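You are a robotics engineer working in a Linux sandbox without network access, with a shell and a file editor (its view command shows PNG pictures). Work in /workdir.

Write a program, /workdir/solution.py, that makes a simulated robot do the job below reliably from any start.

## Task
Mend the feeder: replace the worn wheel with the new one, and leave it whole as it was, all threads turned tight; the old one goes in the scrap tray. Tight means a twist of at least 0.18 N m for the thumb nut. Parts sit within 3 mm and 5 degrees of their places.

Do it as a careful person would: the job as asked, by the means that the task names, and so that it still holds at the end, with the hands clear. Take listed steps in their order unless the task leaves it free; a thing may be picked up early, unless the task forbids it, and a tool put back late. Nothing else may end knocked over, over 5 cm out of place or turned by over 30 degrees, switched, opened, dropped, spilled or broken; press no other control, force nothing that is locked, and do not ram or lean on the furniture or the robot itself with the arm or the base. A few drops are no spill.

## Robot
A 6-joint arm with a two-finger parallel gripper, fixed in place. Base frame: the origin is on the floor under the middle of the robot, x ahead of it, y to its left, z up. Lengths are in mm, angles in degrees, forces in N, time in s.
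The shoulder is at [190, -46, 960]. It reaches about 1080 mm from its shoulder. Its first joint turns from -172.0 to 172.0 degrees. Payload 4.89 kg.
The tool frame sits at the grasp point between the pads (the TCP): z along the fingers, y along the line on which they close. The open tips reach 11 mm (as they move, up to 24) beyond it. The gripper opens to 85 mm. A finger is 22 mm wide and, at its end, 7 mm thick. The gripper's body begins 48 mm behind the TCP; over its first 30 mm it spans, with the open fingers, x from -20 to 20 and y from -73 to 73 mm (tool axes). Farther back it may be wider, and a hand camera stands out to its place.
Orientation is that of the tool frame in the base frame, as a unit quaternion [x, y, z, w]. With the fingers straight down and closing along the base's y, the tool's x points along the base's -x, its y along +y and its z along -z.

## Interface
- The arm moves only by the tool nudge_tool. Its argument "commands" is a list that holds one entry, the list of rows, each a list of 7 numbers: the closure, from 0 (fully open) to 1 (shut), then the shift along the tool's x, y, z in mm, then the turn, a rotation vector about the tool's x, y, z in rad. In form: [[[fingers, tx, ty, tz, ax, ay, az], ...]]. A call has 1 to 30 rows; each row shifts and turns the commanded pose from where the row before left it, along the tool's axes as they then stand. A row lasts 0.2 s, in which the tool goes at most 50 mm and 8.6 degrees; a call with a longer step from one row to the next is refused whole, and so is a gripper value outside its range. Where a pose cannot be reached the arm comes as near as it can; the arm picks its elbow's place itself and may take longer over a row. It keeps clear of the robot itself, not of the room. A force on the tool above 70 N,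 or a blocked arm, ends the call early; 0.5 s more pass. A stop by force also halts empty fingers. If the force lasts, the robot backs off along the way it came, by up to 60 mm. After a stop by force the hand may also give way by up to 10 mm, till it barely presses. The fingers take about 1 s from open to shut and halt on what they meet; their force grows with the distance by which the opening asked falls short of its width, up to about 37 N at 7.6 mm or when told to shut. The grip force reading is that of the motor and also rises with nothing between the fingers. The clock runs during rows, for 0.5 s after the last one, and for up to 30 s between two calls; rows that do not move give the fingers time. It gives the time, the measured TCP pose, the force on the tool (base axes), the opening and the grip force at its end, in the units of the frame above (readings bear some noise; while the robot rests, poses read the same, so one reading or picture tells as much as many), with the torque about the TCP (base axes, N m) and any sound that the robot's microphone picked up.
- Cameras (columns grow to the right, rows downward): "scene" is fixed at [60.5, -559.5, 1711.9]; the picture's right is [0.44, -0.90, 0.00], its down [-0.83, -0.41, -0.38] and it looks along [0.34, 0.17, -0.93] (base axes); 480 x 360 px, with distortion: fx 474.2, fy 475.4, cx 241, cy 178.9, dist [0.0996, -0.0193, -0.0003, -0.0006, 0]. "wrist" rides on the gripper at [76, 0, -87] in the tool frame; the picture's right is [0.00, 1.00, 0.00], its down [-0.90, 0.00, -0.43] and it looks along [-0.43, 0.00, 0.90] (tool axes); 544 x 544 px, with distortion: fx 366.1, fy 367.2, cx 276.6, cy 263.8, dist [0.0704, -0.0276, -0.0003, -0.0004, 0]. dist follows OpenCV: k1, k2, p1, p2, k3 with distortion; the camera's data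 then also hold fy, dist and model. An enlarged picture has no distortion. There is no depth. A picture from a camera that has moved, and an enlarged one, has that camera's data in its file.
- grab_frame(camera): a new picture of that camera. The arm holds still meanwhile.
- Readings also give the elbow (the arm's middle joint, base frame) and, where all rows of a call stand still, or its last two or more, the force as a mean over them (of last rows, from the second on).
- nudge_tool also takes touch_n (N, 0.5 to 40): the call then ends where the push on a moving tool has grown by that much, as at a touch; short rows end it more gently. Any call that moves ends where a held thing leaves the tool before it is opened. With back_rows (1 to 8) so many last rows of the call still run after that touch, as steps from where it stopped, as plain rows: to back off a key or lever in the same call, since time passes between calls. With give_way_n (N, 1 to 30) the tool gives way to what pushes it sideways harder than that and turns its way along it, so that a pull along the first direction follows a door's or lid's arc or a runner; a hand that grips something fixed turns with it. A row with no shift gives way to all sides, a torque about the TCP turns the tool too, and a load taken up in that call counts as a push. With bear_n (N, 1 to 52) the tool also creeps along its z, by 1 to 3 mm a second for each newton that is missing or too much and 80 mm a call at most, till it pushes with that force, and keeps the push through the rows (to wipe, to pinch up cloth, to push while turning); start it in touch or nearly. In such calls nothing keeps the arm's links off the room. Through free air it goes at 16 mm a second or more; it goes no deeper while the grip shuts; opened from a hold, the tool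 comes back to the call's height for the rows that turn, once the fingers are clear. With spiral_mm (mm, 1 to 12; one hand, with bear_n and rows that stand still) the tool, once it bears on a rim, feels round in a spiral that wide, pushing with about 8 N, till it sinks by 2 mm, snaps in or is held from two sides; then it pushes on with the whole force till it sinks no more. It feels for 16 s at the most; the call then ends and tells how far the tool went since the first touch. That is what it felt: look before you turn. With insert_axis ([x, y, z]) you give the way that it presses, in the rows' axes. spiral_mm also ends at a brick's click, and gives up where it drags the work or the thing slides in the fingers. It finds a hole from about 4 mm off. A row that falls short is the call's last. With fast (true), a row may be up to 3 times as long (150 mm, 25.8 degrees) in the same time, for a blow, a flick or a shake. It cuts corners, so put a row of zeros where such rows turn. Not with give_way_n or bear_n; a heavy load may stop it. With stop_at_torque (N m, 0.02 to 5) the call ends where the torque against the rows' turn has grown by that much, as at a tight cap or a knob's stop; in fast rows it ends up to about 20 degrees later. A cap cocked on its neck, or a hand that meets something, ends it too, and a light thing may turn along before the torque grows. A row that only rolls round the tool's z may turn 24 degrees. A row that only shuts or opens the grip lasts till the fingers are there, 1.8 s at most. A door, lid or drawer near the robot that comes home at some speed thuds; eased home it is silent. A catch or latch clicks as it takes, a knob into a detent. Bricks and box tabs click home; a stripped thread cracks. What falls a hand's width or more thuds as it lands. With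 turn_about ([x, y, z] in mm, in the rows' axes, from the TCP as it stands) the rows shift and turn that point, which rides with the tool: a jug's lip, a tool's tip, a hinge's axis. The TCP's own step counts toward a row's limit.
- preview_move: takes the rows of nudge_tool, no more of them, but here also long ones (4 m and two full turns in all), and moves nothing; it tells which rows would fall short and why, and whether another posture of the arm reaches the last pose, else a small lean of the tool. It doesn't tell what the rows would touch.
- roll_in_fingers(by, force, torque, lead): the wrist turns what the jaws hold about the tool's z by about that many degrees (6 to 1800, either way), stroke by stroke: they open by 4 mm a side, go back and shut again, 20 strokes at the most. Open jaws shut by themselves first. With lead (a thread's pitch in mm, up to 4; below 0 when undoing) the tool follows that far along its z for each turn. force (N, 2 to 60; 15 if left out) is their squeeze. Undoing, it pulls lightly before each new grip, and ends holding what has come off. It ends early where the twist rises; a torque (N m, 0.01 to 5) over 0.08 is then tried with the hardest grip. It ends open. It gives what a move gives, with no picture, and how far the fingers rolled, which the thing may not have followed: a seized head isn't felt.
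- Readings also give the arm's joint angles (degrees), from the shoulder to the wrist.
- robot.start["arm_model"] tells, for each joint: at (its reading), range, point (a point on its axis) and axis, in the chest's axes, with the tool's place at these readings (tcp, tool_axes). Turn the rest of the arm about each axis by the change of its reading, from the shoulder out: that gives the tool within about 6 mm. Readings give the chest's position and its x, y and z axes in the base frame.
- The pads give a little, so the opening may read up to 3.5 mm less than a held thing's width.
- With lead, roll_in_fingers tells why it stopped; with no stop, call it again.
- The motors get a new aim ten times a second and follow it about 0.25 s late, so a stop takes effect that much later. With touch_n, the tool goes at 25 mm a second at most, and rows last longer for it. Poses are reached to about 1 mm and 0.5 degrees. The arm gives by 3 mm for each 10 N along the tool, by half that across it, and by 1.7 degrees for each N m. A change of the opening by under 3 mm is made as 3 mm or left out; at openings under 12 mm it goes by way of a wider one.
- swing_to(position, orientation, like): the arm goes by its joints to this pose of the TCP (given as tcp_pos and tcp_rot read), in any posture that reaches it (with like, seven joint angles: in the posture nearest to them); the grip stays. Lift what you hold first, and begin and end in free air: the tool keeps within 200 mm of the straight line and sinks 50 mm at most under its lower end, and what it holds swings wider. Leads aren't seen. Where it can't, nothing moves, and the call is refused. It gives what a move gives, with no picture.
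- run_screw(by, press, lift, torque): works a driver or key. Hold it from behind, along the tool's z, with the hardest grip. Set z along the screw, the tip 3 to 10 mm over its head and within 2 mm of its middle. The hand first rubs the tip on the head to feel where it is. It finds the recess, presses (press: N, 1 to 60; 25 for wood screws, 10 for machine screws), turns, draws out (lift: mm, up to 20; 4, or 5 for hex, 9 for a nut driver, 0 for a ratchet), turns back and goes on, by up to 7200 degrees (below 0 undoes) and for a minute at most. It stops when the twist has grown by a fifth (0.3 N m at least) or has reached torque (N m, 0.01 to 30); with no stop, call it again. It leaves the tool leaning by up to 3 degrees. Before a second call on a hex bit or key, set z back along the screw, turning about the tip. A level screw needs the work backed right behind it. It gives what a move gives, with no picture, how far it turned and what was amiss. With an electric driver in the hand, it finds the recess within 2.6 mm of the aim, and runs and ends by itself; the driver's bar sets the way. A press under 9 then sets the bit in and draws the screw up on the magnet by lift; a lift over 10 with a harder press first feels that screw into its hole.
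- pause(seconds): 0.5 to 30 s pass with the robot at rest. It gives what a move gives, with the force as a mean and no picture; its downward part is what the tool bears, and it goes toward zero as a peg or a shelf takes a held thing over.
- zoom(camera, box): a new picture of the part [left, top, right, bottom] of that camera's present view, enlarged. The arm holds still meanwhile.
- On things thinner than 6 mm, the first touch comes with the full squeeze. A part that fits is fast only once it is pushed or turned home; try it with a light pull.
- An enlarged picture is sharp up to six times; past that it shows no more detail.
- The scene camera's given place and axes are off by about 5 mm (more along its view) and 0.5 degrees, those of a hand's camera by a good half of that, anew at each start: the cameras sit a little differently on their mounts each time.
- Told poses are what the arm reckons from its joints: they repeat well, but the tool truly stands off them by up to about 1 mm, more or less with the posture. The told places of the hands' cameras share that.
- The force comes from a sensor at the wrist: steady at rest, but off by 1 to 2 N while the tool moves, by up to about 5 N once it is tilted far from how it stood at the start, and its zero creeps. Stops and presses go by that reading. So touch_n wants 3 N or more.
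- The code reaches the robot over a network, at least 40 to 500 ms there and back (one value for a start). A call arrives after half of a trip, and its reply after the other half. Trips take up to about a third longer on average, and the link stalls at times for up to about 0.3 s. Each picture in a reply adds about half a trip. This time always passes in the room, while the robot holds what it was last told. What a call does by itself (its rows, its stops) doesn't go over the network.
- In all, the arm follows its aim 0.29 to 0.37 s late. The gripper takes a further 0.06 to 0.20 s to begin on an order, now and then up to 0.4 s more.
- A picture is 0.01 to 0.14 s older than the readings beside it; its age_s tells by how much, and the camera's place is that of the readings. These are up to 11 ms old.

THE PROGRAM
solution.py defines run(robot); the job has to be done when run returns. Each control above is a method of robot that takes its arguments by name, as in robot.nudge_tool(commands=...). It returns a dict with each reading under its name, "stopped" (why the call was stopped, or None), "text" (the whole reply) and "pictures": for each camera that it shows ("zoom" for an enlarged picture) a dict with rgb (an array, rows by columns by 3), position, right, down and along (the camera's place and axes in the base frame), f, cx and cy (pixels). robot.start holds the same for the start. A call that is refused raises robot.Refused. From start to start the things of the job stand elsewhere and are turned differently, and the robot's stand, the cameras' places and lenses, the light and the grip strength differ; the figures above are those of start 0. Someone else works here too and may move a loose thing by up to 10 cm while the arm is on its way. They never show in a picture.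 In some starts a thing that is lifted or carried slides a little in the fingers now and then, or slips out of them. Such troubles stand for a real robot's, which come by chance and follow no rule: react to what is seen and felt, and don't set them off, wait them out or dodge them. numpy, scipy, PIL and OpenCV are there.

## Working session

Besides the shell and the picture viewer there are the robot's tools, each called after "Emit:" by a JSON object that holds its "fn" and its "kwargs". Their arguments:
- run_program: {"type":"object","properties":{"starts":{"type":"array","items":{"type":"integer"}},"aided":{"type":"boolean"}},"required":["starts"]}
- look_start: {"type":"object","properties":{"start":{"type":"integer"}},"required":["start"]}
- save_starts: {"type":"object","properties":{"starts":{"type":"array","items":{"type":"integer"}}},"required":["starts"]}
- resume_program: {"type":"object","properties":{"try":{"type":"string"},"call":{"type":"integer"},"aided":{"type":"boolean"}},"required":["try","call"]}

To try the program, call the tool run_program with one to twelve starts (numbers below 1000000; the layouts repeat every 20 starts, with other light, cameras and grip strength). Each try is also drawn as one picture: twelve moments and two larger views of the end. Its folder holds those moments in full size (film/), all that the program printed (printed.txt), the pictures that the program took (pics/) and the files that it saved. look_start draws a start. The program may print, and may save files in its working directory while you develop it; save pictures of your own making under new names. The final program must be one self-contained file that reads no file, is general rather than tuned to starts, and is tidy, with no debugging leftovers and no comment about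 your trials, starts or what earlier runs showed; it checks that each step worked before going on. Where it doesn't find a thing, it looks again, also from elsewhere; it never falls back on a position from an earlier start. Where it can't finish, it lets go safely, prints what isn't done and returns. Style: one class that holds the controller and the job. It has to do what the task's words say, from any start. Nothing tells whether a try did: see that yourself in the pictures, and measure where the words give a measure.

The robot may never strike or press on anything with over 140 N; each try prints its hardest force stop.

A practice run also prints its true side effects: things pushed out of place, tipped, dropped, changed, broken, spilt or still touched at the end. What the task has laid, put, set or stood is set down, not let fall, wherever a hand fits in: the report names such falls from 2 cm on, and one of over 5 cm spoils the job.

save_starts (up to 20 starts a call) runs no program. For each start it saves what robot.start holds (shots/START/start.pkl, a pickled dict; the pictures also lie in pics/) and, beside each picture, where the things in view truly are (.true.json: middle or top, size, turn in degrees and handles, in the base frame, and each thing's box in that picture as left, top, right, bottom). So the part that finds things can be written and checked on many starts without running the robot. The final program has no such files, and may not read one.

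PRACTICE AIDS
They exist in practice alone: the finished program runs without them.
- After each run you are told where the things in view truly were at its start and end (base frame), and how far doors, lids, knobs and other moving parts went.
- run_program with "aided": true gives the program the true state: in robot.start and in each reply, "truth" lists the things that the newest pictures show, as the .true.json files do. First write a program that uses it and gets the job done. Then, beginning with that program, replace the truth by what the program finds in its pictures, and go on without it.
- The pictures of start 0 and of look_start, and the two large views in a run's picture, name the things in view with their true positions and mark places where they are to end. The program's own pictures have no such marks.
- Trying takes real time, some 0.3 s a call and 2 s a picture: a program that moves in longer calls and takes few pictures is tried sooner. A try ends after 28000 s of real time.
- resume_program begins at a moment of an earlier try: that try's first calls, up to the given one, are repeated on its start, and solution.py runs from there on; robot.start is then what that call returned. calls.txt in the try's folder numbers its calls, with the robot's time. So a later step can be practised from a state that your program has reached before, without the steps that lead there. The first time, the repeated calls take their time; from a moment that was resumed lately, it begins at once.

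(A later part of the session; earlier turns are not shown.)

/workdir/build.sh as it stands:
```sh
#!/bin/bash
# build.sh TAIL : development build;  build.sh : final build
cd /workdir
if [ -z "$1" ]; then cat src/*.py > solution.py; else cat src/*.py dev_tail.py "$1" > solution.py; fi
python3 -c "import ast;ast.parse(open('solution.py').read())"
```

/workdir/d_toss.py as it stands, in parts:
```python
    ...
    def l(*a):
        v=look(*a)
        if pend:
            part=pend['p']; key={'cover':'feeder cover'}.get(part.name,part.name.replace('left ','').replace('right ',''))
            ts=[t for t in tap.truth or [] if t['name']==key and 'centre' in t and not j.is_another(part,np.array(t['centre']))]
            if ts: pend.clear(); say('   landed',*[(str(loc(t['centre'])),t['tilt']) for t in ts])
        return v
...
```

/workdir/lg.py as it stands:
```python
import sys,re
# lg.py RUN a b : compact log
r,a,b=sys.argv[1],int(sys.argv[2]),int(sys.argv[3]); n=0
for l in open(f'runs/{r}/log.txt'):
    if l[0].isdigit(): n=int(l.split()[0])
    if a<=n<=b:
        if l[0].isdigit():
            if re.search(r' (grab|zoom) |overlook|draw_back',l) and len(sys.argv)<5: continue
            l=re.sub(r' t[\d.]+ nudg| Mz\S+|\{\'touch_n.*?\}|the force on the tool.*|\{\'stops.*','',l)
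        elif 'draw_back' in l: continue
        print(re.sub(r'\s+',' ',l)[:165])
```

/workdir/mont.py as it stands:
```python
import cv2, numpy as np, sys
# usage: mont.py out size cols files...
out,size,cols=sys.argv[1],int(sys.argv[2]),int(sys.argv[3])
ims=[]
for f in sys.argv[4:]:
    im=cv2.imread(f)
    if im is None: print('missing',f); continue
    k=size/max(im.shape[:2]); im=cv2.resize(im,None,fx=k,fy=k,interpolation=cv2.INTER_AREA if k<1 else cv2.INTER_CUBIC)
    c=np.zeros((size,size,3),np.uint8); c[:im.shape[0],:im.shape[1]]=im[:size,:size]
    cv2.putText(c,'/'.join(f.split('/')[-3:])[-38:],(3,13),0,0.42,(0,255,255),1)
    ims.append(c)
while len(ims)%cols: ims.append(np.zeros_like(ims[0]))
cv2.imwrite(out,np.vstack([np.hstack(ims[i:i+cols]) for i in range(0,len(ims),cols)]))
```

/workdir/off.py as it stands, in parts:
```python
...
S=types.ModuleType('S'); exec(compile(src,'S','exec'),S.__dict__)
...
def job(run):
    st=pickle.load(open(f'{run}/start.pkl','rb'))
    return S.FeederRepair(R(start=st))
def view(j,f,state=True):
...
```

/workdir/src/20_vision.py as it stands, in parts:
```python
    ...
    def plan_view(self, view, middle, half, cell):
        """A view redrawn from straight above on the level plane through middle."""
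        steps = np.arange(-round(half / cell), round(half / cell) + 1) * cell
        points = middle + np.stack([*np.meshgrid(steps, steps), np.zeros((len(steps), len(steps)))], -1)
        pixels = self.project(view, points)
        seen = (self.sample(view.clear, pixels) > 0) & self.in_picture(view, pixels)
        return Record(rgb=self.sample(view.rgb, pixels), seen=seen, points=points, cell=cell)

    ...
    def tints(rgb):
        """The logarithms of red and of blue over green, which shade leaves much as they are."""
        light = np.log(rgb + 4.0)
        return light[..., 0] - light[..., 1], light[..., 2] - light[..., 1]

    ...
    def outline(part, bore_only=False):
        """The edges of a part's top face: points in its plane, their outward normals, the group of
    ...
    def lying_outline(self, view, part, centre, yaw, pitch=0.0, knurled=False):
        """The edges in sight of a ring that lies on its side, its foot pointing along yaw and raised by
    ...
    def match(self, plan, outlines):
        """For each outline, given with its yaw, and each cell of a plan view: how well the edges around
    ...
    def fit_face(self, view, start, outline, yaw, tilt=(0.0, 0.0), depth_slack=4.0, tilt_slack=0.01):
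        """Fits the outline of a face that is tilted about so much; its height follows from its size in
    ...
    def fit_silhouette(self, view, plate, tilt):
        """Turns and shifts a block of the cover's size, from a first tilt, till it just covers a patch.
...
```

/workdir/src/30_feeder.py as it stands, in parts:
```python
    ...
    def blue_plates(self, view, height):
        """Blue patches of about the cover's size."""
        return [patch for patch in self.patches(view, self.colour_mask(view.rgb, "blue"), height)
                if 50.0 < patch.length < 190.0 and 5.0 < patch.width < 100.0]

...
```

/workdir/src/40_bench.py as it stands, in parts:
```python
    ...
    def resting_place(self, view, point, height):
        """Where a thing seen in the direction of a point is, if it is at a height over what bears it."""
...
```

```bash
cd /workdir; rm -rf runs/01[0-5]_* runs/00* 2>/dev/null; ./build.sh d_toss.py && echo built
```

```text
built
```

Emit:
{"fn": "run_program", "kwargs": {"starts": [4,8,11,13,1,3,17,9], "aided": true}}

```text
start 4: the program ran to its end; ended at 1500 s after 882 calls; force stops 2, the hardest at 70 N; side effects: none; picture: runs/025_start4/film.png
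truly, at the start (base frame, mm): new wheel middle [594.0, 436.0, 748.0], turned -38.0 degrees; feeder cover middle [630.0, 355.0, 835.0], turned 0.0 degrees; thumb nut middle [588.0, 355.0, 846.0], turned 0.0 degrees; thumb nut middle [672.0, 355.0, 846.0], turned 0.0 degrees; worn wheel middle [630.0, 355.0, 809.0], turned 0.0 degrees; scrap tray top [460.0, 310.0, 744.0], turned 134.0 degrees; scrap tray middle [460.0, 310.0, 752.0], turned 134.0 degrees; yellow plug middle [173.0, 233.0, 747.0], turned -90.0 degrees
truly, at the end (base frame, mm): 
left thumb nut 1/1; right thumb nut 1/1; cover 6/6; spacer bush 2/2; new wheel 2/2

start 8: the program ran to its end; ended at 1211 s after 698 calls; force stops 0; side effects: none; picture: runs/025_start8/film.png
truly, at the start (base frame, mm): new wheel middle [504.0, -861.0, 748.0], turned 145.0 degrees; feeder cover middle [405.0, -680.0, 835.0], turned -90.0 degrees; thumb nut middle [405.0, -638.0, 846.0], turned -90.0 degrees; thumb nut middle [405.0, -722.0, 846.0], turned -90.0 degrees; scrap tray top [484.0, -584.0, 744.0], turned 104.0 degrees; wiring chart middle [734.0, 50.0, 873.0], turned -90.0 degrees; insulating tape middle [795.0, -320.0, 749.0], turned 90.0 degrees
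truly, at the end (base frame, mm): 
left thumb nut 1/1; right thumb nut 1/1; cover FAILED at toss 2: the cover was not found 465; spacer bush 2/2; new wheel 2/2

start 11: the program ran to its end; ended at 2496 s after 1315 calls; force stops 0; side effects: feeder nut on the floor; picture: runs/025_start11/film.png
truly, at the start (base frame, mm): new wheel middle [585.0, -579.0, 748.0], turned 169.0 degrees; feeder cover middle [505.0, -580.0, 835.0], turned -90.0 degrees; thumb nut middle [505.0, -538.0, 846.0], turned -90.0 degrees; thumb nut middle [505.0, -622.0, 846.0], turned -90.0 degrees; scrap tray top [453.0, -434.0, 744.0], turned -171.0 degrees; blue plug middle [445.0, -55.0, 746.0], turned 180.0 degrees; yellow plug middle [383.0, -123.0, 747.0], turned 180.0 degrees; wiring chart middle [834.0, 150.0, 873.0], turned -90.0 degrees
truly, at the end (base frame, mm): spacer bush middle [493.0, -606.0, 810.0], turned -164.0 degrees; feeder cover middle [486.0, -761.0, 744.0], turned -120.0 degrees; thumb nut middle [414.0, -571.0, 747.0], turned -162.0 degrees; worn wheel middle [505.0, -580.0, 809.0], turned -90.0 degrees; scrap tray top [449.0, -430.0, 744.0], turned -169.0 degrees; scrap tray middle [449.0, -430.0, 752.0], turned -169.0 degrees; feeder leaflet middle [740.0, -573.0, 873.0], turned -94.0 degrees
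left thumb nut FAILED at toss 1: the left thumb nut was not found 213; right thumb nut 1/1; cover 6/6; spacer bush FAILED at toss 1: the spacer bush was not found 1207; new wheel FAILED at toss 1: the fingers met something on their way down 1315

start 13: the program ran to its end; ended at 2274 s after 1243 calls; force stops 0; side effects: feeder nut on the floor; picture: runs/025_start13/film.png
truly, at the start (base frame, mm): new wheel middle [371.0, -488.0, 748.0], turned -65.0 degrees; feeder cover middle [455.0, -580.0, 835.0], turned -90.0 degrees; thumb nut middle [455.0, -538.0, 846.0], turned -90.0 degrees; thumb nut middle [455.0, -622.0, 846.0], turned -90.0 degrees; scrap tray top [463.0, -389.0, 744.0], turned -82.0 degrees; yellow plug middle [333.0, -123.0, 747.0], turned -180.0 degrees; blue plug middle [395.0, -54.0, 746.0], turned -180.0 degrees; scrap tray middle [463.0, -389.0, 752.0], turned -82.0 degrees
truly, at the end (base frame, mm): 
left thumb nut FAILED at toss 1: the left thumb nut was not found 280; right thumb nut FAILED at toss 1: the right thumb nut was not found 699; cover 6/6; spacer bush 2/2; new wheel 2/2

start 1: the program ran to its end; ended at 1332 s after 822 calls; force stops 0; side effects: feeder nut on the floor; picture: runs/025_start1/film.png
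truly, at the start (base frame, mm): new wheel middle [633.0, 299.0, 748.0], turned -77.0 degrees; feeder cover middle [580.0, 355.0, 835.0], turned 0.0 degrees; thumb nut middle [538.0, 355.0, 846.0], turned 0.0 degrees; thumb nut middle [622.0, 355.0, 846.0], turned 0.0 degrees; worn wheel middle [580.0, 355.0, 809.0], turned 0.0 degrees; scrap tray top [498.0, 220.0, 744.0], turned -11.0 degrees; blue plug middle [55.0, 295.0, 746.0], turned -90.0 degrees; yellow plug middle [123.0, 233.0, 747.0], turned -90.0 degrees; feeder leaflet middle [501.0, 656.0, 873.0], turned -10.0 degrees; insulating tape middle [220.0, 745.0, 749.0], turned 180.0 degrees
truly, at the end (base frame, mm): 
left thumb nut FAILED at toss 1: the left thumb nut was not found 220; right thumb nut 1/1; cover 6/6; spacer bush 2/2; new wheel FAILED at toss 1: the new wheel was not found 822

start 3: the program ran to its end; ended at 1467 s after 859 calls; force stops 0; side effects: feeder nut on the floor; picture: runs/025_start3/film.png
truly, at the start (base frame, mm): new wheel middle [796.0, 322.0, 748.0], turned -155.0 degrees; feeder cover middle [630.0, 355.0, 835.0], turned 0.0 degrees; thumb nut middle [588.0, 355.0, 846.0], turned 0.0 degrees; thumb nut middle [672.0, 355.0, 846.0], turned 0.0 degrees; scrap tray top [454.0, 322.0, 744.0], turned -80.0 degrees; yellow plug middle [173.0, 233.0, 747.0], turned -90.0 degrees; blue plug middle [105.0, 295.0, 746.0], turned -90.0 degrees; scrap tray middle [454.0, 322.0, 752.0], turned -80.0 degrees
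truly, at the end (base frame, mm): new wheel middle [621.0, 265.0, 748.0], turned 80.0 degrees; spacer bush middle [590.0, 435.0, 747.0], turned 162.0 degrees; feeder cover middle [640.0, 485.0, 744.0], turned 150.0 degrees; thumb nut middle [792.0, -260.0, 12.0], turned -101.0 degrees; thumb nut middle [530.0, 423.0, 747.0], turned -48.0 degrees; worn wheel middle [449.0, 322.0, 752.0], turned -20.0 degrees; scrap tray middle [447.0, 321.0, 752.0], turned -81.0 degrees; feeder leaflet middle [653.0, 668.0, 873.0], turned 13.0 degrees
left thumb nut FAILED at toss 1: the left thumb nut was not found 218; right thumb nut 1/1; cover 6/6; spacer bush 2/2; new wheel 2/2

start 17: the program ran to its end; ended at 1635 s after 925 calls; force stops 0; side effects: none; picture: runs/025_start17/film.png
truly, at the start (base frame, mm): new wheel middle [459.0, -825.0, 748.0], turned 40.0 degrees; spacer bush middle [505.0, -630.0, 824.0], turned -90.0 degrees; feeder cover middle [505.0, -630.0, 835.0], turned -90.0 degrees; thumb nut middle [505.0, -588.0, 846.0], turned -90.0 degrees; thumb nut middle [505.0, -672.0, 846.0], turned -90.0 degrees; worn wheel middle [505.0, -630.0, 809.0], turned -90.0 degrees; scrap tray top [468.0, -494.0, 744.0], turned -171.0 degrees; yellow plug middle [383.0, -173.0, 747.0], turned -180.0 degrees; blue plug middle [445.0, -104.0, 746.0], turned -180.0 degrees; scrap tray middle [468.0, -494.0, 752.0], turned -171.0 degrees
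truly, at the end (base frame, mm): new wheel middle [425.0, -670.0, 748.0], turned 154.0 degrees; spacer bush middle [504.0, -760.0, 747.0], turned 118.0 degrees; feeder cover middle [385.0, -730.0, 744.0], turned -60.0 degrees; thumb nut middle [698.0, -866.0, 747.0], turned -33.0 degrees; thumb nut middle [415.0, -611.0, 747.0], turned 110.0 degrees; worn wheel middle [492.0, -483.0, 752.0], turned -108.0 degrees; scrap tray top [493.0, -483.0, 744.0], turned -170.0 degrees; scrap tray middle [493.0, -483.0, 752.0], turned -170.0 degrees; feeder leaflet middle [729.0, -567.0, 873.0], turned -78.0 degrees
left thumb nut FAILED at toss 1: the left thumb nut is out of reach 109; right thumb nut 1/1; cover 6/6; spacer bush 2/2; new wheel 2/2

start 9: the program ran to its end; ended at 1250 s after 713 calls; force stops 0; side effects: feeder nut on the floor; picture: runs/025_start9/film.png
truly, at the start (base frame, mm): new wheel middle [366.0, -524.0, 748.0], turned -84.0 degrees; feeder cover middle [405.0, -680.0, 835.0], turned -90.0 degrees; thumb nut middle [405.0, -638.0, 846.0], turned -90.0 degrees; thumb nut middle [405.0, -722.0, 846.0], turned -90.0 degrees; worn wheel middle [405.0, -680.0, 809.0], turned -90.0 degrees; scrap tray top [459.0, -459.0, 744.0], turned -68.0 degrees; wiring chart middle [734.0, 50.0, 873.0], turned -90.0 degrees; insulating tape middle [795.0, -320.0, 749.0], turned 90.0 degrees; blue plug middle [345.0, -154.0, 746.0], turned -180.0 degrees; scrap tray middle [459.0, -459.0, 752.0], turned -68.0 degrees
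truly, at the end (base frame, mm): new wheel middle [455.0, -569.0, 748.0], turned 29.0 degrees; spacer bush middle [496.0, -650.0, 747.0], turned -27.0 degrees; feeder cover middle [534.0, -720.0, 744.0], turned -120.0 degrees; thumb nut middle [497.0, -591.0, 747.0], turned -97.0 degrees; worn wheel middle [459.0, -459.0, 752.0], turned -109.0 degrees; scrap tray top [459.0, -458.0, 744.0], turned -68.0 degrees; scrap tray middle [459.0, -458.0, 752.0], turned -68.0 degrees; feeder leaflet middle [725.0, -700.0, 873.0], turned -106.0 degrees; yellow plug middle [283.0, -223.0, 747.0], turned -180.0 degrees
left thumb nut 1/1; right thumb nut FAILED at toss 1: the right thumb nut was not found 325; cover 6/6; spacer bush 2/2; new wheel 2/2
```

```bash
cd /workdir; grep "stops so far" runs/025_start4/log.txt | head -1 | cut -c1-230;  grep "passed its limit" runs/025_start4/log.txt | cut -c1-200; for k in 8 11 13 1 9 3; do echo "== $k"; grep -B3 "FAILED" runs/025_start$k/toss.txt | grep -v "^--" | cut -c1-90; done
```

```text
364 t630.4 nudg open_to<squeeze<grasp<pick_up p[556.9, 439.6, 783.2] j7=52.9 F[-0.9, 0.2, -0.1] Mz-0.03 o0.0/36  stopped in row 1: the force on the tool passed its limit at  {'stops so far': '1, the hardest at 70 N'}
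364 t630.4 nudg open_to<squeeze<grasp<pick_up p[556.9, 439.6, 783.2] j7=52.9 F[-0.9, 0.2, -0.1] Mz-0.03 o0.0/36  stopped in row 1: the force on the tool passed its limit at  {'stops so far': '1, the h
382 t664.7 nudg open_to<squeeze<grasp<pick_up p[554.9, 425.8, 781.4] j7=48.7 F[-0.7, 0.0, -0.6] Mz-0.03 o0.0/31  stopped in row 1: the force on the tool passed its limit at  {'stops so far': '2, the h
== 8
   in hand at 399
TOSS cover [-9 83 86] 0 call 404
   landed ('[20 76 14]', 153)
FAILED the cover was not found
== 11
      100    [heard] thud, thud 100 190.2 open_to<draw_back<toss
TOSS left thumb nut [ 89   4 128] -35 call 101
   landed ('[1145 -826 -733]', 0)
FAILED the left thumb nut was not found
      969 Trying again: the fingers met something on their way down.
      1024 Trying again: the fingers met something on their way down.
      1078 Trying again: the hand met something on its way down.
FAILED the spacer bush was not found
      1295 Trying again: the fingers met something on their way down.
      1304 Trying again: the fingers met something on their way down.
      1313 Trying again: the fingers met something on their way down.
FAILED the fingers met something on their way down
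== 13
      100 Trying again: the left thumb nut slipped out of the fingers.
FAILED the left thumb nut was not found
TOSS right thumb nut [-34 -27 115] -35 call 330
   landed ('[-65 -46  12]', 155) ('[ 527 -414 -728]', 90)
      515 Trying again: the hand met something on its way down.
FAILED the right thumb nut was not found
== 1
      101    [heard] thud 101 159.0 open_to<toss
      102    [heard] thud, thud, thud, thud 102 160.1 open_to<draw_back<toss
TOSS left thumb nut [ 89  -6 128] -35 call 103
FAILED the left thumb nut was not found
   in hand at 685
      749    [heard] thud 749 1220.8 open_to<toss
TOSS new wheel [ 67  33 134] -35 call 751
FAILED the new wheel was not found
== 9
      196    [heard] thud, thud 196 362.7 open_to<draw_back<toss
TOSS right thumb nut [-44 -26 137] -35 call 197
   landed ('[ -581 -1031  -733]', 180)
FAILED the right thumb nut was not found
== 3
      100    [heard] thud, thud 100 166.8 open_to<draw_back<toss
TOSS left thumb nut [-103   -1   99] -35 call 101
   landed ('[ 163 -615 -729]', 90)
FAILED the left thumb nut was not found
```

```bash
cd /workdir; python3 lg.py 025_start13 92 101 all | cut -c1-170; python3 lg.py 025_start8 404 465 | grep "#" | cut -c1-130 | head -12; python3 lg.py 025_start13 330 420 | grep "#" | cut -c1-130 | head -14; python3 lg.py 025_start4 350 385 | grep "#\|reach_down\|squeeze" | cut -c1-150
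```

```text
92 open_to<squeeze<unscrew<take_off p[455.2, -537.6, 871.0] j7=156.0 F[-0.5, -1.7, 0.4] o25.9/40 
93 roll<unscrew<take_off<toss p[455.5, -537.2, 871.9] j7=-155.5 F[0.4, -0.2, 2.3] o25.9/40 
94 move_to_height<unscrew<take_off<toss p[455.7, -537.4, 879.0] j7=-155.2 F[0.3, -0.3, -0.5] o25.9/40 
 # note_hold 'left thumb nut', [ 0.13, 0. , 11.1 ], -0.04 
95 move_to_height<take_off<toss p[455.4, -537.1, 884.9] j7=-155.2 F[0.1, 0.4, -0.9] o25.9/40 
97 t173.1 zoom look_closely<check_hold<take_off<toss p[455.4, -537.1, 885.1] j7=-155.2 F[0.2, 0.1, -0.9] o25.9/39 
 # check_hold 'left thumb nut', 1.04, [ 0.6 , 0.2 , 11.93], -0.26 
99 t174.6 grab look<l<take_off<toss p[455.4, -537.2, 885.1] j7=-155.2 F[0.1, 0.3, -1.0] o25.9/40 
100 cross_to<travel<toss p[422.5, -477.6, 807.6] j7=-47.4 F[0.4, -0.5, 0.1] o0.0/32 stopped in row 18: the held thing left the tool; the command 
101 open_to<draw_back p[422.5, -477.5, 807.6] j7=-47.5 F[0.5, 0.1, 0.4] o28.0/0 
 # sightings 'cover', [[ 478.41, -701.1 , 747.2 ]] 
 # inspect 'cover', [ 478.41, -701.1 , 747.2 ], None 
 # sightings 'cover', [[ 481.37, -702.13, 747.2 ]] 
 # inspect 'cover', [ 481.37, -702.13, 747.2 ], None 
 # sightings_on_feeder 'cover', [] 
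 # sightings 'cover', [[ 485.95, -699.09, 747.2 ]] 
 # inspect 'cover', [ 485.95, -699.09, 747.2 ], None 
 # sightings 'cover', [[ 476.72, -700. , 756.07]] 
 # sightings 'cover', [[ 482.14, -703.78, 747.2 ]] 
 # sightings 'cover', [[ 484.64, -695.37, 747.2 ]] 
 # sightings 'cover', [[ 477.94, -700.38, 754.93]] 
 # sightings 'cover', [[ 480.97, -706.94, 747.2 ]] 
 # sightings 'right thumb nut', [[ 453.64, -507.24, 754.6 ], [ 406.02, -511.36, 754.6 ], [ 247.47, -603.86, 754.6 ], [ 609. , -718
 # inspect 'right thumb nut', [ 453.64, -507.24, 754.6 ], None 
 # inspect 'right thumb nut', [ 406.02, -511.36, 754.6 ], None 
 # inspect 'right thumb nut', [ 247.47, -603.86, 754.6 ], None 
 # inspect 'right thumb nut', [ 609. , -718.26, 754.6 ], None 
 # sightings 'right thumb nut', [[ 406.65, -511.64, 754.6 ], [ 242.78, -899.2 , 754.6 ]] 
 # inspect 'right thumb nut', [ 406.65, -511.64, 754.6 ], None 
 # inspect 'right thumb nut', [ 242.78, -899.2 , 754.6 ], None 
 # sightings_on_feeder 'right thumb nut', [] 
 # sightings 'right thumb nut', [[ 407.57, -512.87, 754.6 ], [ 418.51, -403.56, 754.6 ], [ 569.37, -421.5 , 754.6 ], [ 242.04, -72
 # inspect 'right thumb nut', [ 407.57, -512.87, 754.6 ], None 
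 # inspect 'right thumb nut', [ 418.51, -403.56, 754.6 ], None 
 # inspect 'right thumb nut', [ 569.37, -421.5 , 754.6 ], None 
 # inspect 'right thumb nut', [ 242.04, -723.69, 754.6 ], None 
 # sightings 'cover', [[566.03, 435.36, 760.92]] 
 # inspect 'cover', [566.03, 435.36, 760.92], [ 0.19, -0.06, -0.01], 'upright', 159, 14 
 # best_stance 'cover', [557.63, 438.53, 778.38], -21, 10.0, 1.2 
363 reach_down<grasp<pick_up p[557.2, 438.7, 778.2] j7=52.8 F[-0.7, 0.3, -0.5] o51.2/0 
364 open_to<squeeze<grasp<pick_up p[556.9, 439.6, 783.2] j7=52.9 F[-0.9, 0.2, -0.1] o0.0/36 stopped in row 1: 
 # sightings 'cover', [[563.56, 419.96, 758.4 ]] 
 # inspect 'cover', [563.56, 419.96, 758.4 ], [-0.11, -0.02, -0.02], 'upright', 162, 17 
 # best_stance 'cover', [554.74, 422.82, 775.85], -18, 10.0, 5.9 
381 reach_down<grasp<pick_up p[554.8, 422.1, 775.2] j7=49.7 F[-0.8, 0.0, -0.9] o50.8/0 
382 open_to<squeeze<grasp<pick_up p[554.9, 425.8, 781.4] j7=48.7 F[-0.7, 0.0, -0.6] o0.0/31 stopped in row 1: 
```

```bash
cd /workdir; python3 mont.py m.png 400 4 $(grep " zoom " runs/025_start8/log.txt | grep inspect | awk '$1>404 && $1<465{printf "runs/025_start8/v%03d.jpg\n",$1}' | head -3) $(grep -B1 "# inspect 'right thumb nut', \[ 40[67]" runs/025_start13/log.txt | grep " zoom " | awk '$1>330 && $1<420{printf "runs/025_start13/v%03d.jpg\n",$1}' | head -3) $(grep " zoom " runs/025_start11/log.txt | grep "sightings_on_feeder" | awk '$1>1078{printf "runs/025_start11/v%03d.jpg\n",$1}' | head -1) runs/025_start4/v361.jpg; sed -n '/spacer bush/,$p' runs/025_start11/toss.txt | head -14 | cut -c1-90
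```

```text
TOSS spacer bush [ 17 -20 143] 0 call 827
   landed ('[ 19 -12  70]', 90)
      864 Trying again: the fingers met something on their way down.
      914 Trying again: the fingers met something on their way down.
      969 Trying again: the fingers met something on their way down.
      1024 Trying again: the fingers met something on their way down.
      1078 Trying again: the hand met something on its way down.
FAILED the spacer bush was not found
      1214 Trying again: the fingers met something on their way down.
      1223 Trying again: the fingers met something on their way down.
      1232 Trying again: the fingers met something on their way down.
      1241 Trying again: the fingers met something on their way down.
      1250 Trying again: the fingers met something on their way down.
      1259 Trying again: the fingers met something on their way down.
```

View /workdir/m.png

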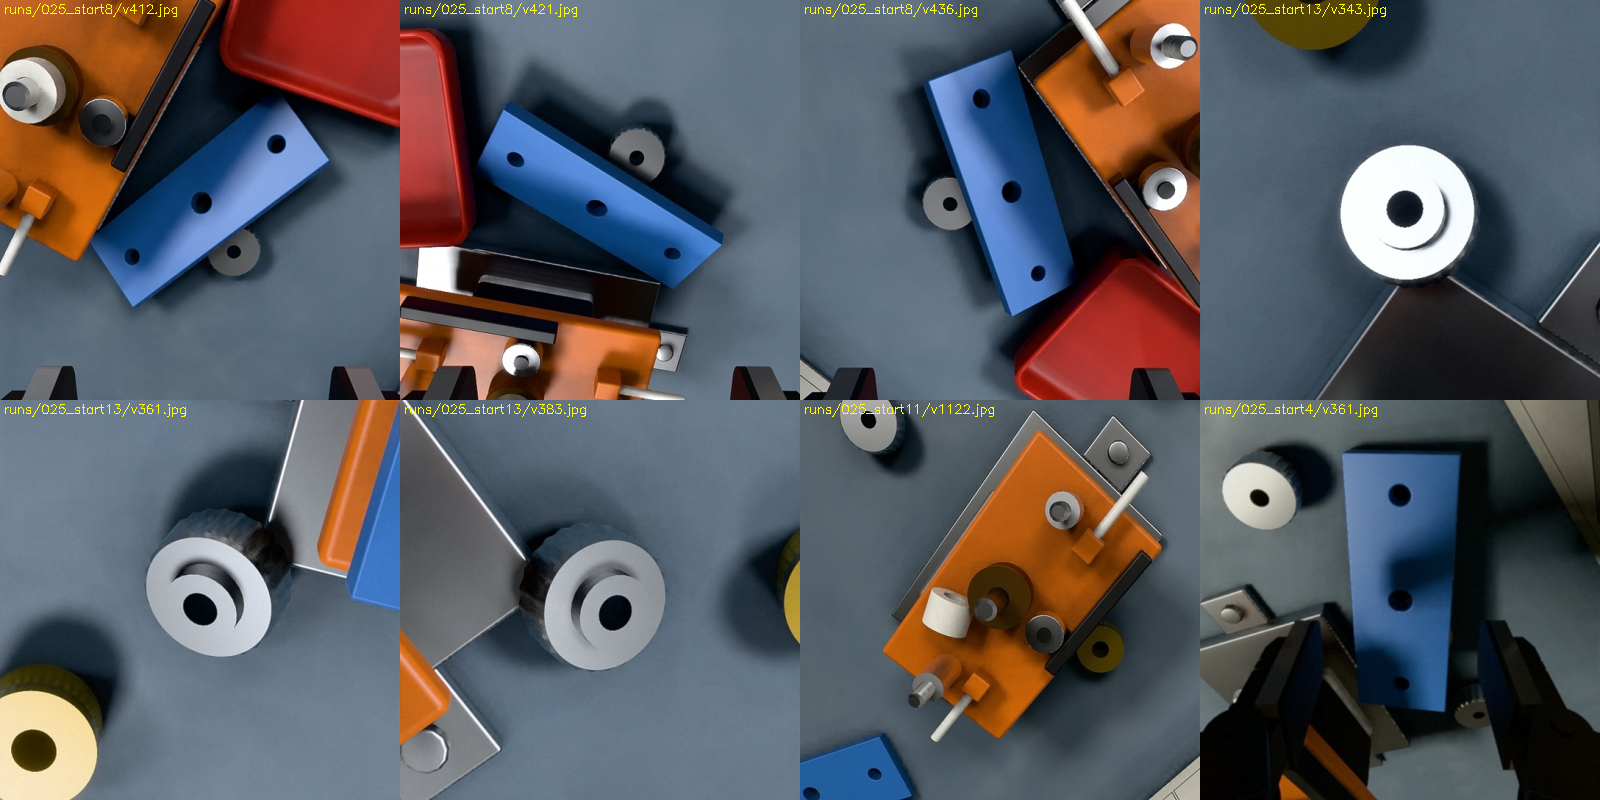

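```bash
cd /workdir; cat > t36.py <<'EOF'
from off import *
import re
def near_of(r,n):
    L=open(f'runs/{r}/log.txt').read().split('\n'); i=[i for i,l in enumerate(L) if l.startswith(f'{n} ')][0]
    return np.array([float(x) for x in re.search(r"\[([^\]]+)\]",L[i+1]).group(1).split(',')])
for n in (412,421,436):
    r='025_start8'; j=job('runs/'+r); v=view(j,f'runs/{r}/v{n}.pkl'); near=near_of(r,n); o=j.outline(S.COVER)
    for p in j.blue_plates(v,near[2]):
        for tilt in ((0.0, 0.0), (0.0, 35.0), (0.0, -35.0), (45.0, 0.0), (-45.0, 0.0)):
            b=j.fit_silhouette(v,p,tilt); f=j.fit_face(v,b.centre,o,b.yaw,b.tilt,tilt_slack=2.)
            print(n,tilt,b.centre,b.tilt,round(b.miss,2),'|',f.centre,f.turn[:,2],round(f.share,2),round(f.least_share,2))
for n in (343,361,383):
    r='025_start13'; j=job('runs/'+r); v=view(j,f'runs/{r}/v{n}.pkl'); near=j.resting_place(v,near_of(r,n),12.2); part=S.NUT
    for kn in (True,False):
      for pitch in (60,70):
        outl=[(j.lying_outline(v,part,near,yaw,pitch,knurled=kn),yaw) for yaw in np.arange(0,360,9.)]
        plan=j.plan_view(v,near,36,.5); sc=j.match(plan,outl); k,a,b=np.unravel_index(sc.argmax(),sc.shape); c=plan.points[a,b]
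        f=j.fit_face(v,c,j.lying_outline(v,part,c,outl[k][1],pitch),outl[k][1],depth_slack=.01)
        print(n,kn,pitch,round(sc.max(),2),outl[k][1],c,round(f.share,2))
EOF
python3 t36.py
```

```text
412 (0.0, 0.0) [ 467.33 -694.86  824.86] [ 29.82 -35.61] 5.75 | [ 467.24 -696.5   820.15] [ 0.45 -0.53  0.72] 0.32 0.21
412 (0.0, 35.0) [ 474.4  -695.27  762.04] [-22.68  21.02] 7.09 | [ 475.29 -697.15  755.63] [0.06 0.28 0.96] 0.32 0.14
412 (0.0, -35.0) [ 467.27 -694.78  825.36] [ 30.06 -35.64] 5.75 | [ 466.88 -695.55  823.55] [ 0.47 -0.53  0.7 ] 0.33 0.27
412 (45.0, 0.0) [ 467.14 -694.62  826.82] [ 30.85 -35.89] 5.75 | [ 467.37 -695.94  823.02] [ 0.5  -0.53  0.69] 0.34 0.23
412 (-45.0, 0.0) [ 467.13 -696.8   803.22] [ -0.   -30.26] 6.08 | [ 464.73 -693.39  815.61] [ 0.02 -0.55  0.84] 0.36 0.18
421 (0.0, 0.0) [ 491.39 -706.01  813.23] [ -3.28 -34.89] 4.63 | [ 490.19 -705.31  813.1 ] [-0.33 -0.46  0.82] 0.41 0.18
421 (0.0, 35.0) [ 481.6  -702.94  767.81] [ -1.42 -10.  ] 5.27 | [ 479.73 -701.07  755.54] [ 0.04 -0.03  1.  ] 0.63 0.39
421 (0.0, -35.0) [ 494.49 -706.77  809.29] [ 22.04 -35.7 ] 4.57 | [ 496.95 -705.49  818.5 ] [ 0.06 -0.67  0.74] 0.41 0.3
421 (45.0, 0.0) [ 494.5  -706.81  809.32] [ 22.44 -35.66] 4.57 | [ 496.85 -705.52  818.05] [ 0.06 -0.66  0.74] 0.43 0.3
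421 (-45.0, 0.0) [ 491.26 -706.51  813.63] [ -4.11 -35.58] 4.61 | [ 490.57 -706.22  813.7 ] [-0.32 -0.48  0.81] 0.43 0.26
436 (0.0, 0.0) [ 473.6  -701.76  790.84] [-12.23  18.46] 4.44 | [ 474.41 -698.82  779.42] [-0.05  0.32  0.94] 0.49 0.17
436 (0.0, 35.0) [ 459.34 -728.48  815.01] [-45. -10.] 5.27 | [ 459.39 -728.37  814.42] [-0.7   0.11  0.71] 0.25 0.19
436 (0.0, -35.0) [ 465.39 -722.24  802.21] [ -0.41 -54.76] 3.68 | [ 465.54 -721.32  797.  ] [-0.14 -0.79  0.6 ] 0.48 0.27
436 (45.0, 0.0) [ 476.51 -700.96  779.06] [1.83 9.39] 4.52 | [ 476.07 -701.17  779.35] [ 0.36 -0.04  0.93] 0.43 0.19
436 (-45.0, 0.0) [ 474.17 -701.4   786.49] [-14.2   16.64] 4.45 | [ 474.28 -698.94  780.12] [-0.06  0.33  0.94] 0.48 0.19
343 True 60 0.48 153.0 [ 413.97 -513.02  751.8 ] 0.66
343 True 70 0.57 126.0 [ 408.97 -512.52  751.8 ] 0.73
343 False 60 0.7 135.0 [ 408.97 -514.02  751.8 ] 0.67
343 False 70 0.76 144.0 [ 408.97 -513.52  751.8 ] 0.63
361 True 60 0.41 108.0 [ 407.85 -515.83  751.8 ] 0.76
361 True 70 0.46 9.0 [ 408.85 -514.33  751.8 ] 0.82
361 False 60 0.6 144.0 [ 410.35 -513.33  751.8 ] 0.83
361 False 70 0.62 36.0 [ 409.85 -513.83  751.8 ] 0.85
383 True 60 0.47 126.0 [ 409.54 -514.71  751.8 ] 0.82
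383 True 70 0.52 234.0 [ 408.54 -514.21  751.8 ] 0.91
383 False 60 0.65 126.0 [ 409.54 -514.71  751.8 ] 0.82
383 False 70 0.64 117.0 [ 408.54 -514.71  751.8 ] 0.83
```

```bash
cd /workdir; cat > t37.py <<'EOF'
from off import *
for r,n,pts in (('025_start8',412,[(300,160),(260,190),(150,270),(350,300),(300,230)]),('025_start8',436,[(200,90),(240,270),(215,150),(100,300)])):
    j=job('runs/'+r); v=view(j,f'runs/{r}/v{n}.pkl'); k=v.rgb.shape[0]/400
    for x,y in pts:
        c=cv2.blur(v.rgb,(5,5))[int(y*k),int(x*k)]; red,blue=np.array(j.tints(c))-j.bench_tints; print(n,c,round(blue-red,2),round(blue,2))
    print(j.bench_tints)
EOF
python3 t37.py; cat t28.py | head -30
```

```text
412 [130.36 162.4  223.4 ] 0.23 0.18
412 [135.76 167.2  227.72] 0.21 0.17
412 [ 61.96 104.08 167.12] 0.66 0.33
412 [ 88.88 108.   125.4 ] 0.04 0.01
412 [ 85.56 102.28 118.28] 0.01 0.01
(np.float32(-0.16428113), np.float32(0.13217497))
436 [  7.28  58.08 108.64] 2.0 0.46
436 [ 0.48 10.96 35.08] 1.87 0.83
436 [ 18.64  65.8  119.6 ] 1.4 0.44
436 [100.48 117.64 133.44] -0.02 -0.01
(np.float32(-0.16428113), np.float32(0.13217497))
from off import *
ims=[]
for f in sys.argv[1:]:
    r,n=f.split(':'); r='runs/'+r; j=job(r); v=view(j,f'{r}/v{int(n):03d}.pkl')
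    im=v.rgb[...,::-1].astype(np.uint8).copy(); m=j.colour_mask(v.rgb,'blue').astype(np.uint8)
    t=[t for t in v.truth if 'cover' in t['name']]; c=j.project(v,np.array(t[0]['centre'])) if t else np.array(im.shape[1::-1])/2
    big=cv2.resize(im,None,fx=2,fy=2,interpolation=cv2.INTER_CUBIC)
    cs,_=cv2.findContours(cv2.resize(m,None,fx=2,fy=2,interpolation=cv2.INTER_NEAREST),cv2.RETR_EXTERNAL,cv2.CHAIN_APPROX_NONE); cv2.drawContours(big,cs,-1,(0,255,0),1)
    ims.append(cv2.getRectSubPix(big,(450,450),tuple(float(x) for x in c*2)))
cv2.imwrite('m.png',np.hstack(ims))
```

```bash
cd /workdir && ls && wc -l src/*.py && cat build.sh && cat src/00_head.py
```

```text
build.sh
col.py
d_drop.py
d_full.py
d_nut.py
d_survey.py
d_toss.py
dev_tail.py
e1.py
e2.py
e3.py
e4.py
ed.py
lg.py
lib.py
lz.py
m.png
m2.png
m3.png
mont.py
off.py
pics
runs
shots
solution.py
src
src_018
src_019
src_021
src_023
start0
t1.py
t10.py
t11.py
t12.py
t13.py
t14.py
t15.py
t16.py
t17.py
t18.py
t19.pkl
t19.py
t2.py
t20.py
t21.py
t22.py
t23.py
t24.py
t25.out
t25.pkl
t25.py
t26.py
t27.py
t28.py
t29.pkl
t29.py
t3.py
t30.py
t31.py
t32.py
t33.py
t34.py
t35.py
t36.py
t37.py
t4.py
t5.py
t6.py
t7.py
t8.py
t9.py
tab.py
zooms.pkl
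  102 src/00_head.py
  180 src/10_motion.py
  321 src/20_vision.py
  152 src/30_feeder.py
  387 src/40_bench.py
  387 src/50_handling.py
  112 src/60_job.py
 1641 total
#!/bin/bash
# build.sh TAIL : development build;  build.sh : final build
cd /workdir
if [ -z "$1" ]; then cat src/*.py > solution.py; else cat src/*.py dev_tail.py "$1" > solution.py; fi
python3 -c "import ast;ast.parse(open('solution.py').read())"
"""Replace the worn drive wheel of the filament feeder and put the feeder together again.

Lengths are in mm, angles in degrees, forces in N and torques in N m. Places are in the robot's
base frame unless a comment says otherwise.
"""
from itertools import chain
from types import SimpleNamespace as Record

import cv2
import numpy as np
from scipy import ndimage
from scipy.optimize import least_squares
from scipy.spatial.transform import Rotation

UP = np.array([0.0, 0.0, 1.0])

# The feeder. Heights count from the bench top, whose own height is measured by touch.
USUAL_BENCH_HEIGHT = 740.0
STUD_OFFSET = 42.0
STUD_TOP = 111.0
SHAFT_TOP = 102.0
THREAD_PITCH = 1.0
THREAD_LENGTH = 6.3
TIGHT = 0.18
DRAW_UP = 0.3

# The feeder without its parts, as boxes: the span along it, the span from front to back, the height.
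BASE_PLATE = ((-61.0, 61.0), (-41.0, 41.0), 4.0)
DECK = ((-56.0, 56.0), (-27.0, 39.0), 61.0)
FEEDER_BOXES = [BASE_PLATE, DECK, ((-83.0, 83.0), (-13.0, 13.0), 9.0), ((-71.0, 71.0), (9.0, 19.0), 73.0),
                ((-56.0, 56.0), (12.0, 39.0), 78.0), ((-5.0, 5.0), (-5.0, 5.0), SHAFT_TOP),
                ((-48.0, -36.0), (-6.0, 6.0), STUD_TOP), ((36.0, 48.0), (-6.0, 6.0), STUD_TOP)]

# The parts. width: what the fingers take; face, bore: the widths of the top face and of its hole;
# rounding: how ill-defined that face's outer edge is; collar: the height of a narrower foot; side, seat:
# the stud (-1, 1) or shaft (0) that the part sits on, and the height of its underside there; grip: how
# far over its top the TCP stands; play: by how much the fingers open beyond its width in the feeder.
NUTS = [Record(name=name, colour="grey", length=26.0, width=26.0, height=15.0, face=24.4, bore=6.7, rounding=0.15,
               collar=5.0, side=side, seat=99.0, grip=12.0, play=10.0)
        for name, side in (("left thumb nut", -1), ("right thumb nut", 1))]
NUT = NUTS[0]
COLLAR_WIDTH = 14.0
COVER = Record(name="cover", colour="blue", length=112.0, width=40.0, height=8.0, face=None, bore=9.6, stud_bore=7.7,
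               rounding=0.3, collar=0.0, side=0, seat=91.0, grip=16.0, play=12.0)
BUSH = Record(name="spacer bush", colour="grey", length=18.0, width=18.0, height=13.0, face=18.0, bore=8.7,
              rounding=0.0, collar=0.0, side=0, seat=77.0, grip=14.0, play=10.0)
WORN_WHEEL, NEW_WHEEL = (Record(name=name, colour=colour, length=24.0, width=24.0, height=16.0, face=24.0, bore=8.7,
                                rounding=0.0, collar=0.0, side=0, seat=61.0, grip=14.5, play=6.0)
                         for name, colour in (("worn wheel", "brown"), ("new wheel", "brass")))
UPRIGHT, LYING, INVERTED, ASKEW, ON_EDGE = "upright", "on its side", "upside down", "askew", "on its edge"

# The scrap tray, and its floor and walls as boxes.
TRAY = Record(name="scrap tray", length=110.0, width=90.0, height=25.0)
TRAY_FLOOR = ((-55.0, 55.0), (-45.0, 45.0), 4.0)
TRAY_WALLS = [(along, across, TRAY.height)
              for along, across in (((-55.0, -51.0), (-45.0, 45.0)), ((51.0, 55.0), (-45.0, 45.0)),
                                    ((-55.0, 55.0), (-45.0, -41.0)), ((-55.0, 55.0), (41.0, 45.0)))]

# The hand.
FULL_OPENING = 85.0
TIP_REACH = 24.0
WRIST_RANGE = 165.0
ROLL_PER_ROW = 23.95
STROKE_ROWS = 13
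SURVEY_HEIGHT = 340.0
CLEAR_HEIGHT = 165.0
CLOSE_HEIGHT = 190.0
TURNING_LEAN = 35.0
TURNED_LEAN = -54.0

# The map of the bench around the feeder.
MAP_REACH = 540.0
SEARCH_REACH = 440.0
OWN_GROUND = 320.0
MAP_CELL = 2.0
TALLEST = 280.0
UNKNOWN, FREE, LOW = range(3)


class FeederRepair:
    """The controller of the arm and the job. A step that may be tried again raises
    InterruptedError; one that cannot be finished raises RuntimeError."""

    def __init__(self, robot):
        self.robot = robot
        self.now = robot.start
        self.aim = self.hand_turn()
        self.closure = 0.0
        self.mount_error = np.zeros(6)
        self.bench = USUAL_BENCH_HEIGHT
        self.bench_tints = None
        self.feeder = None
        self.tray = None
        self.map = None
        self.held = None
        self.hold = None
        self.fitted = [*NUTS, COVER, BUSH, WORN_WHEEL]
        self.turns_undone = {nut.name: 0.0 for nut in NUTS}
        self.last_seen = {}
        self.failed_stances = []
        self.missed_grips = 0
```

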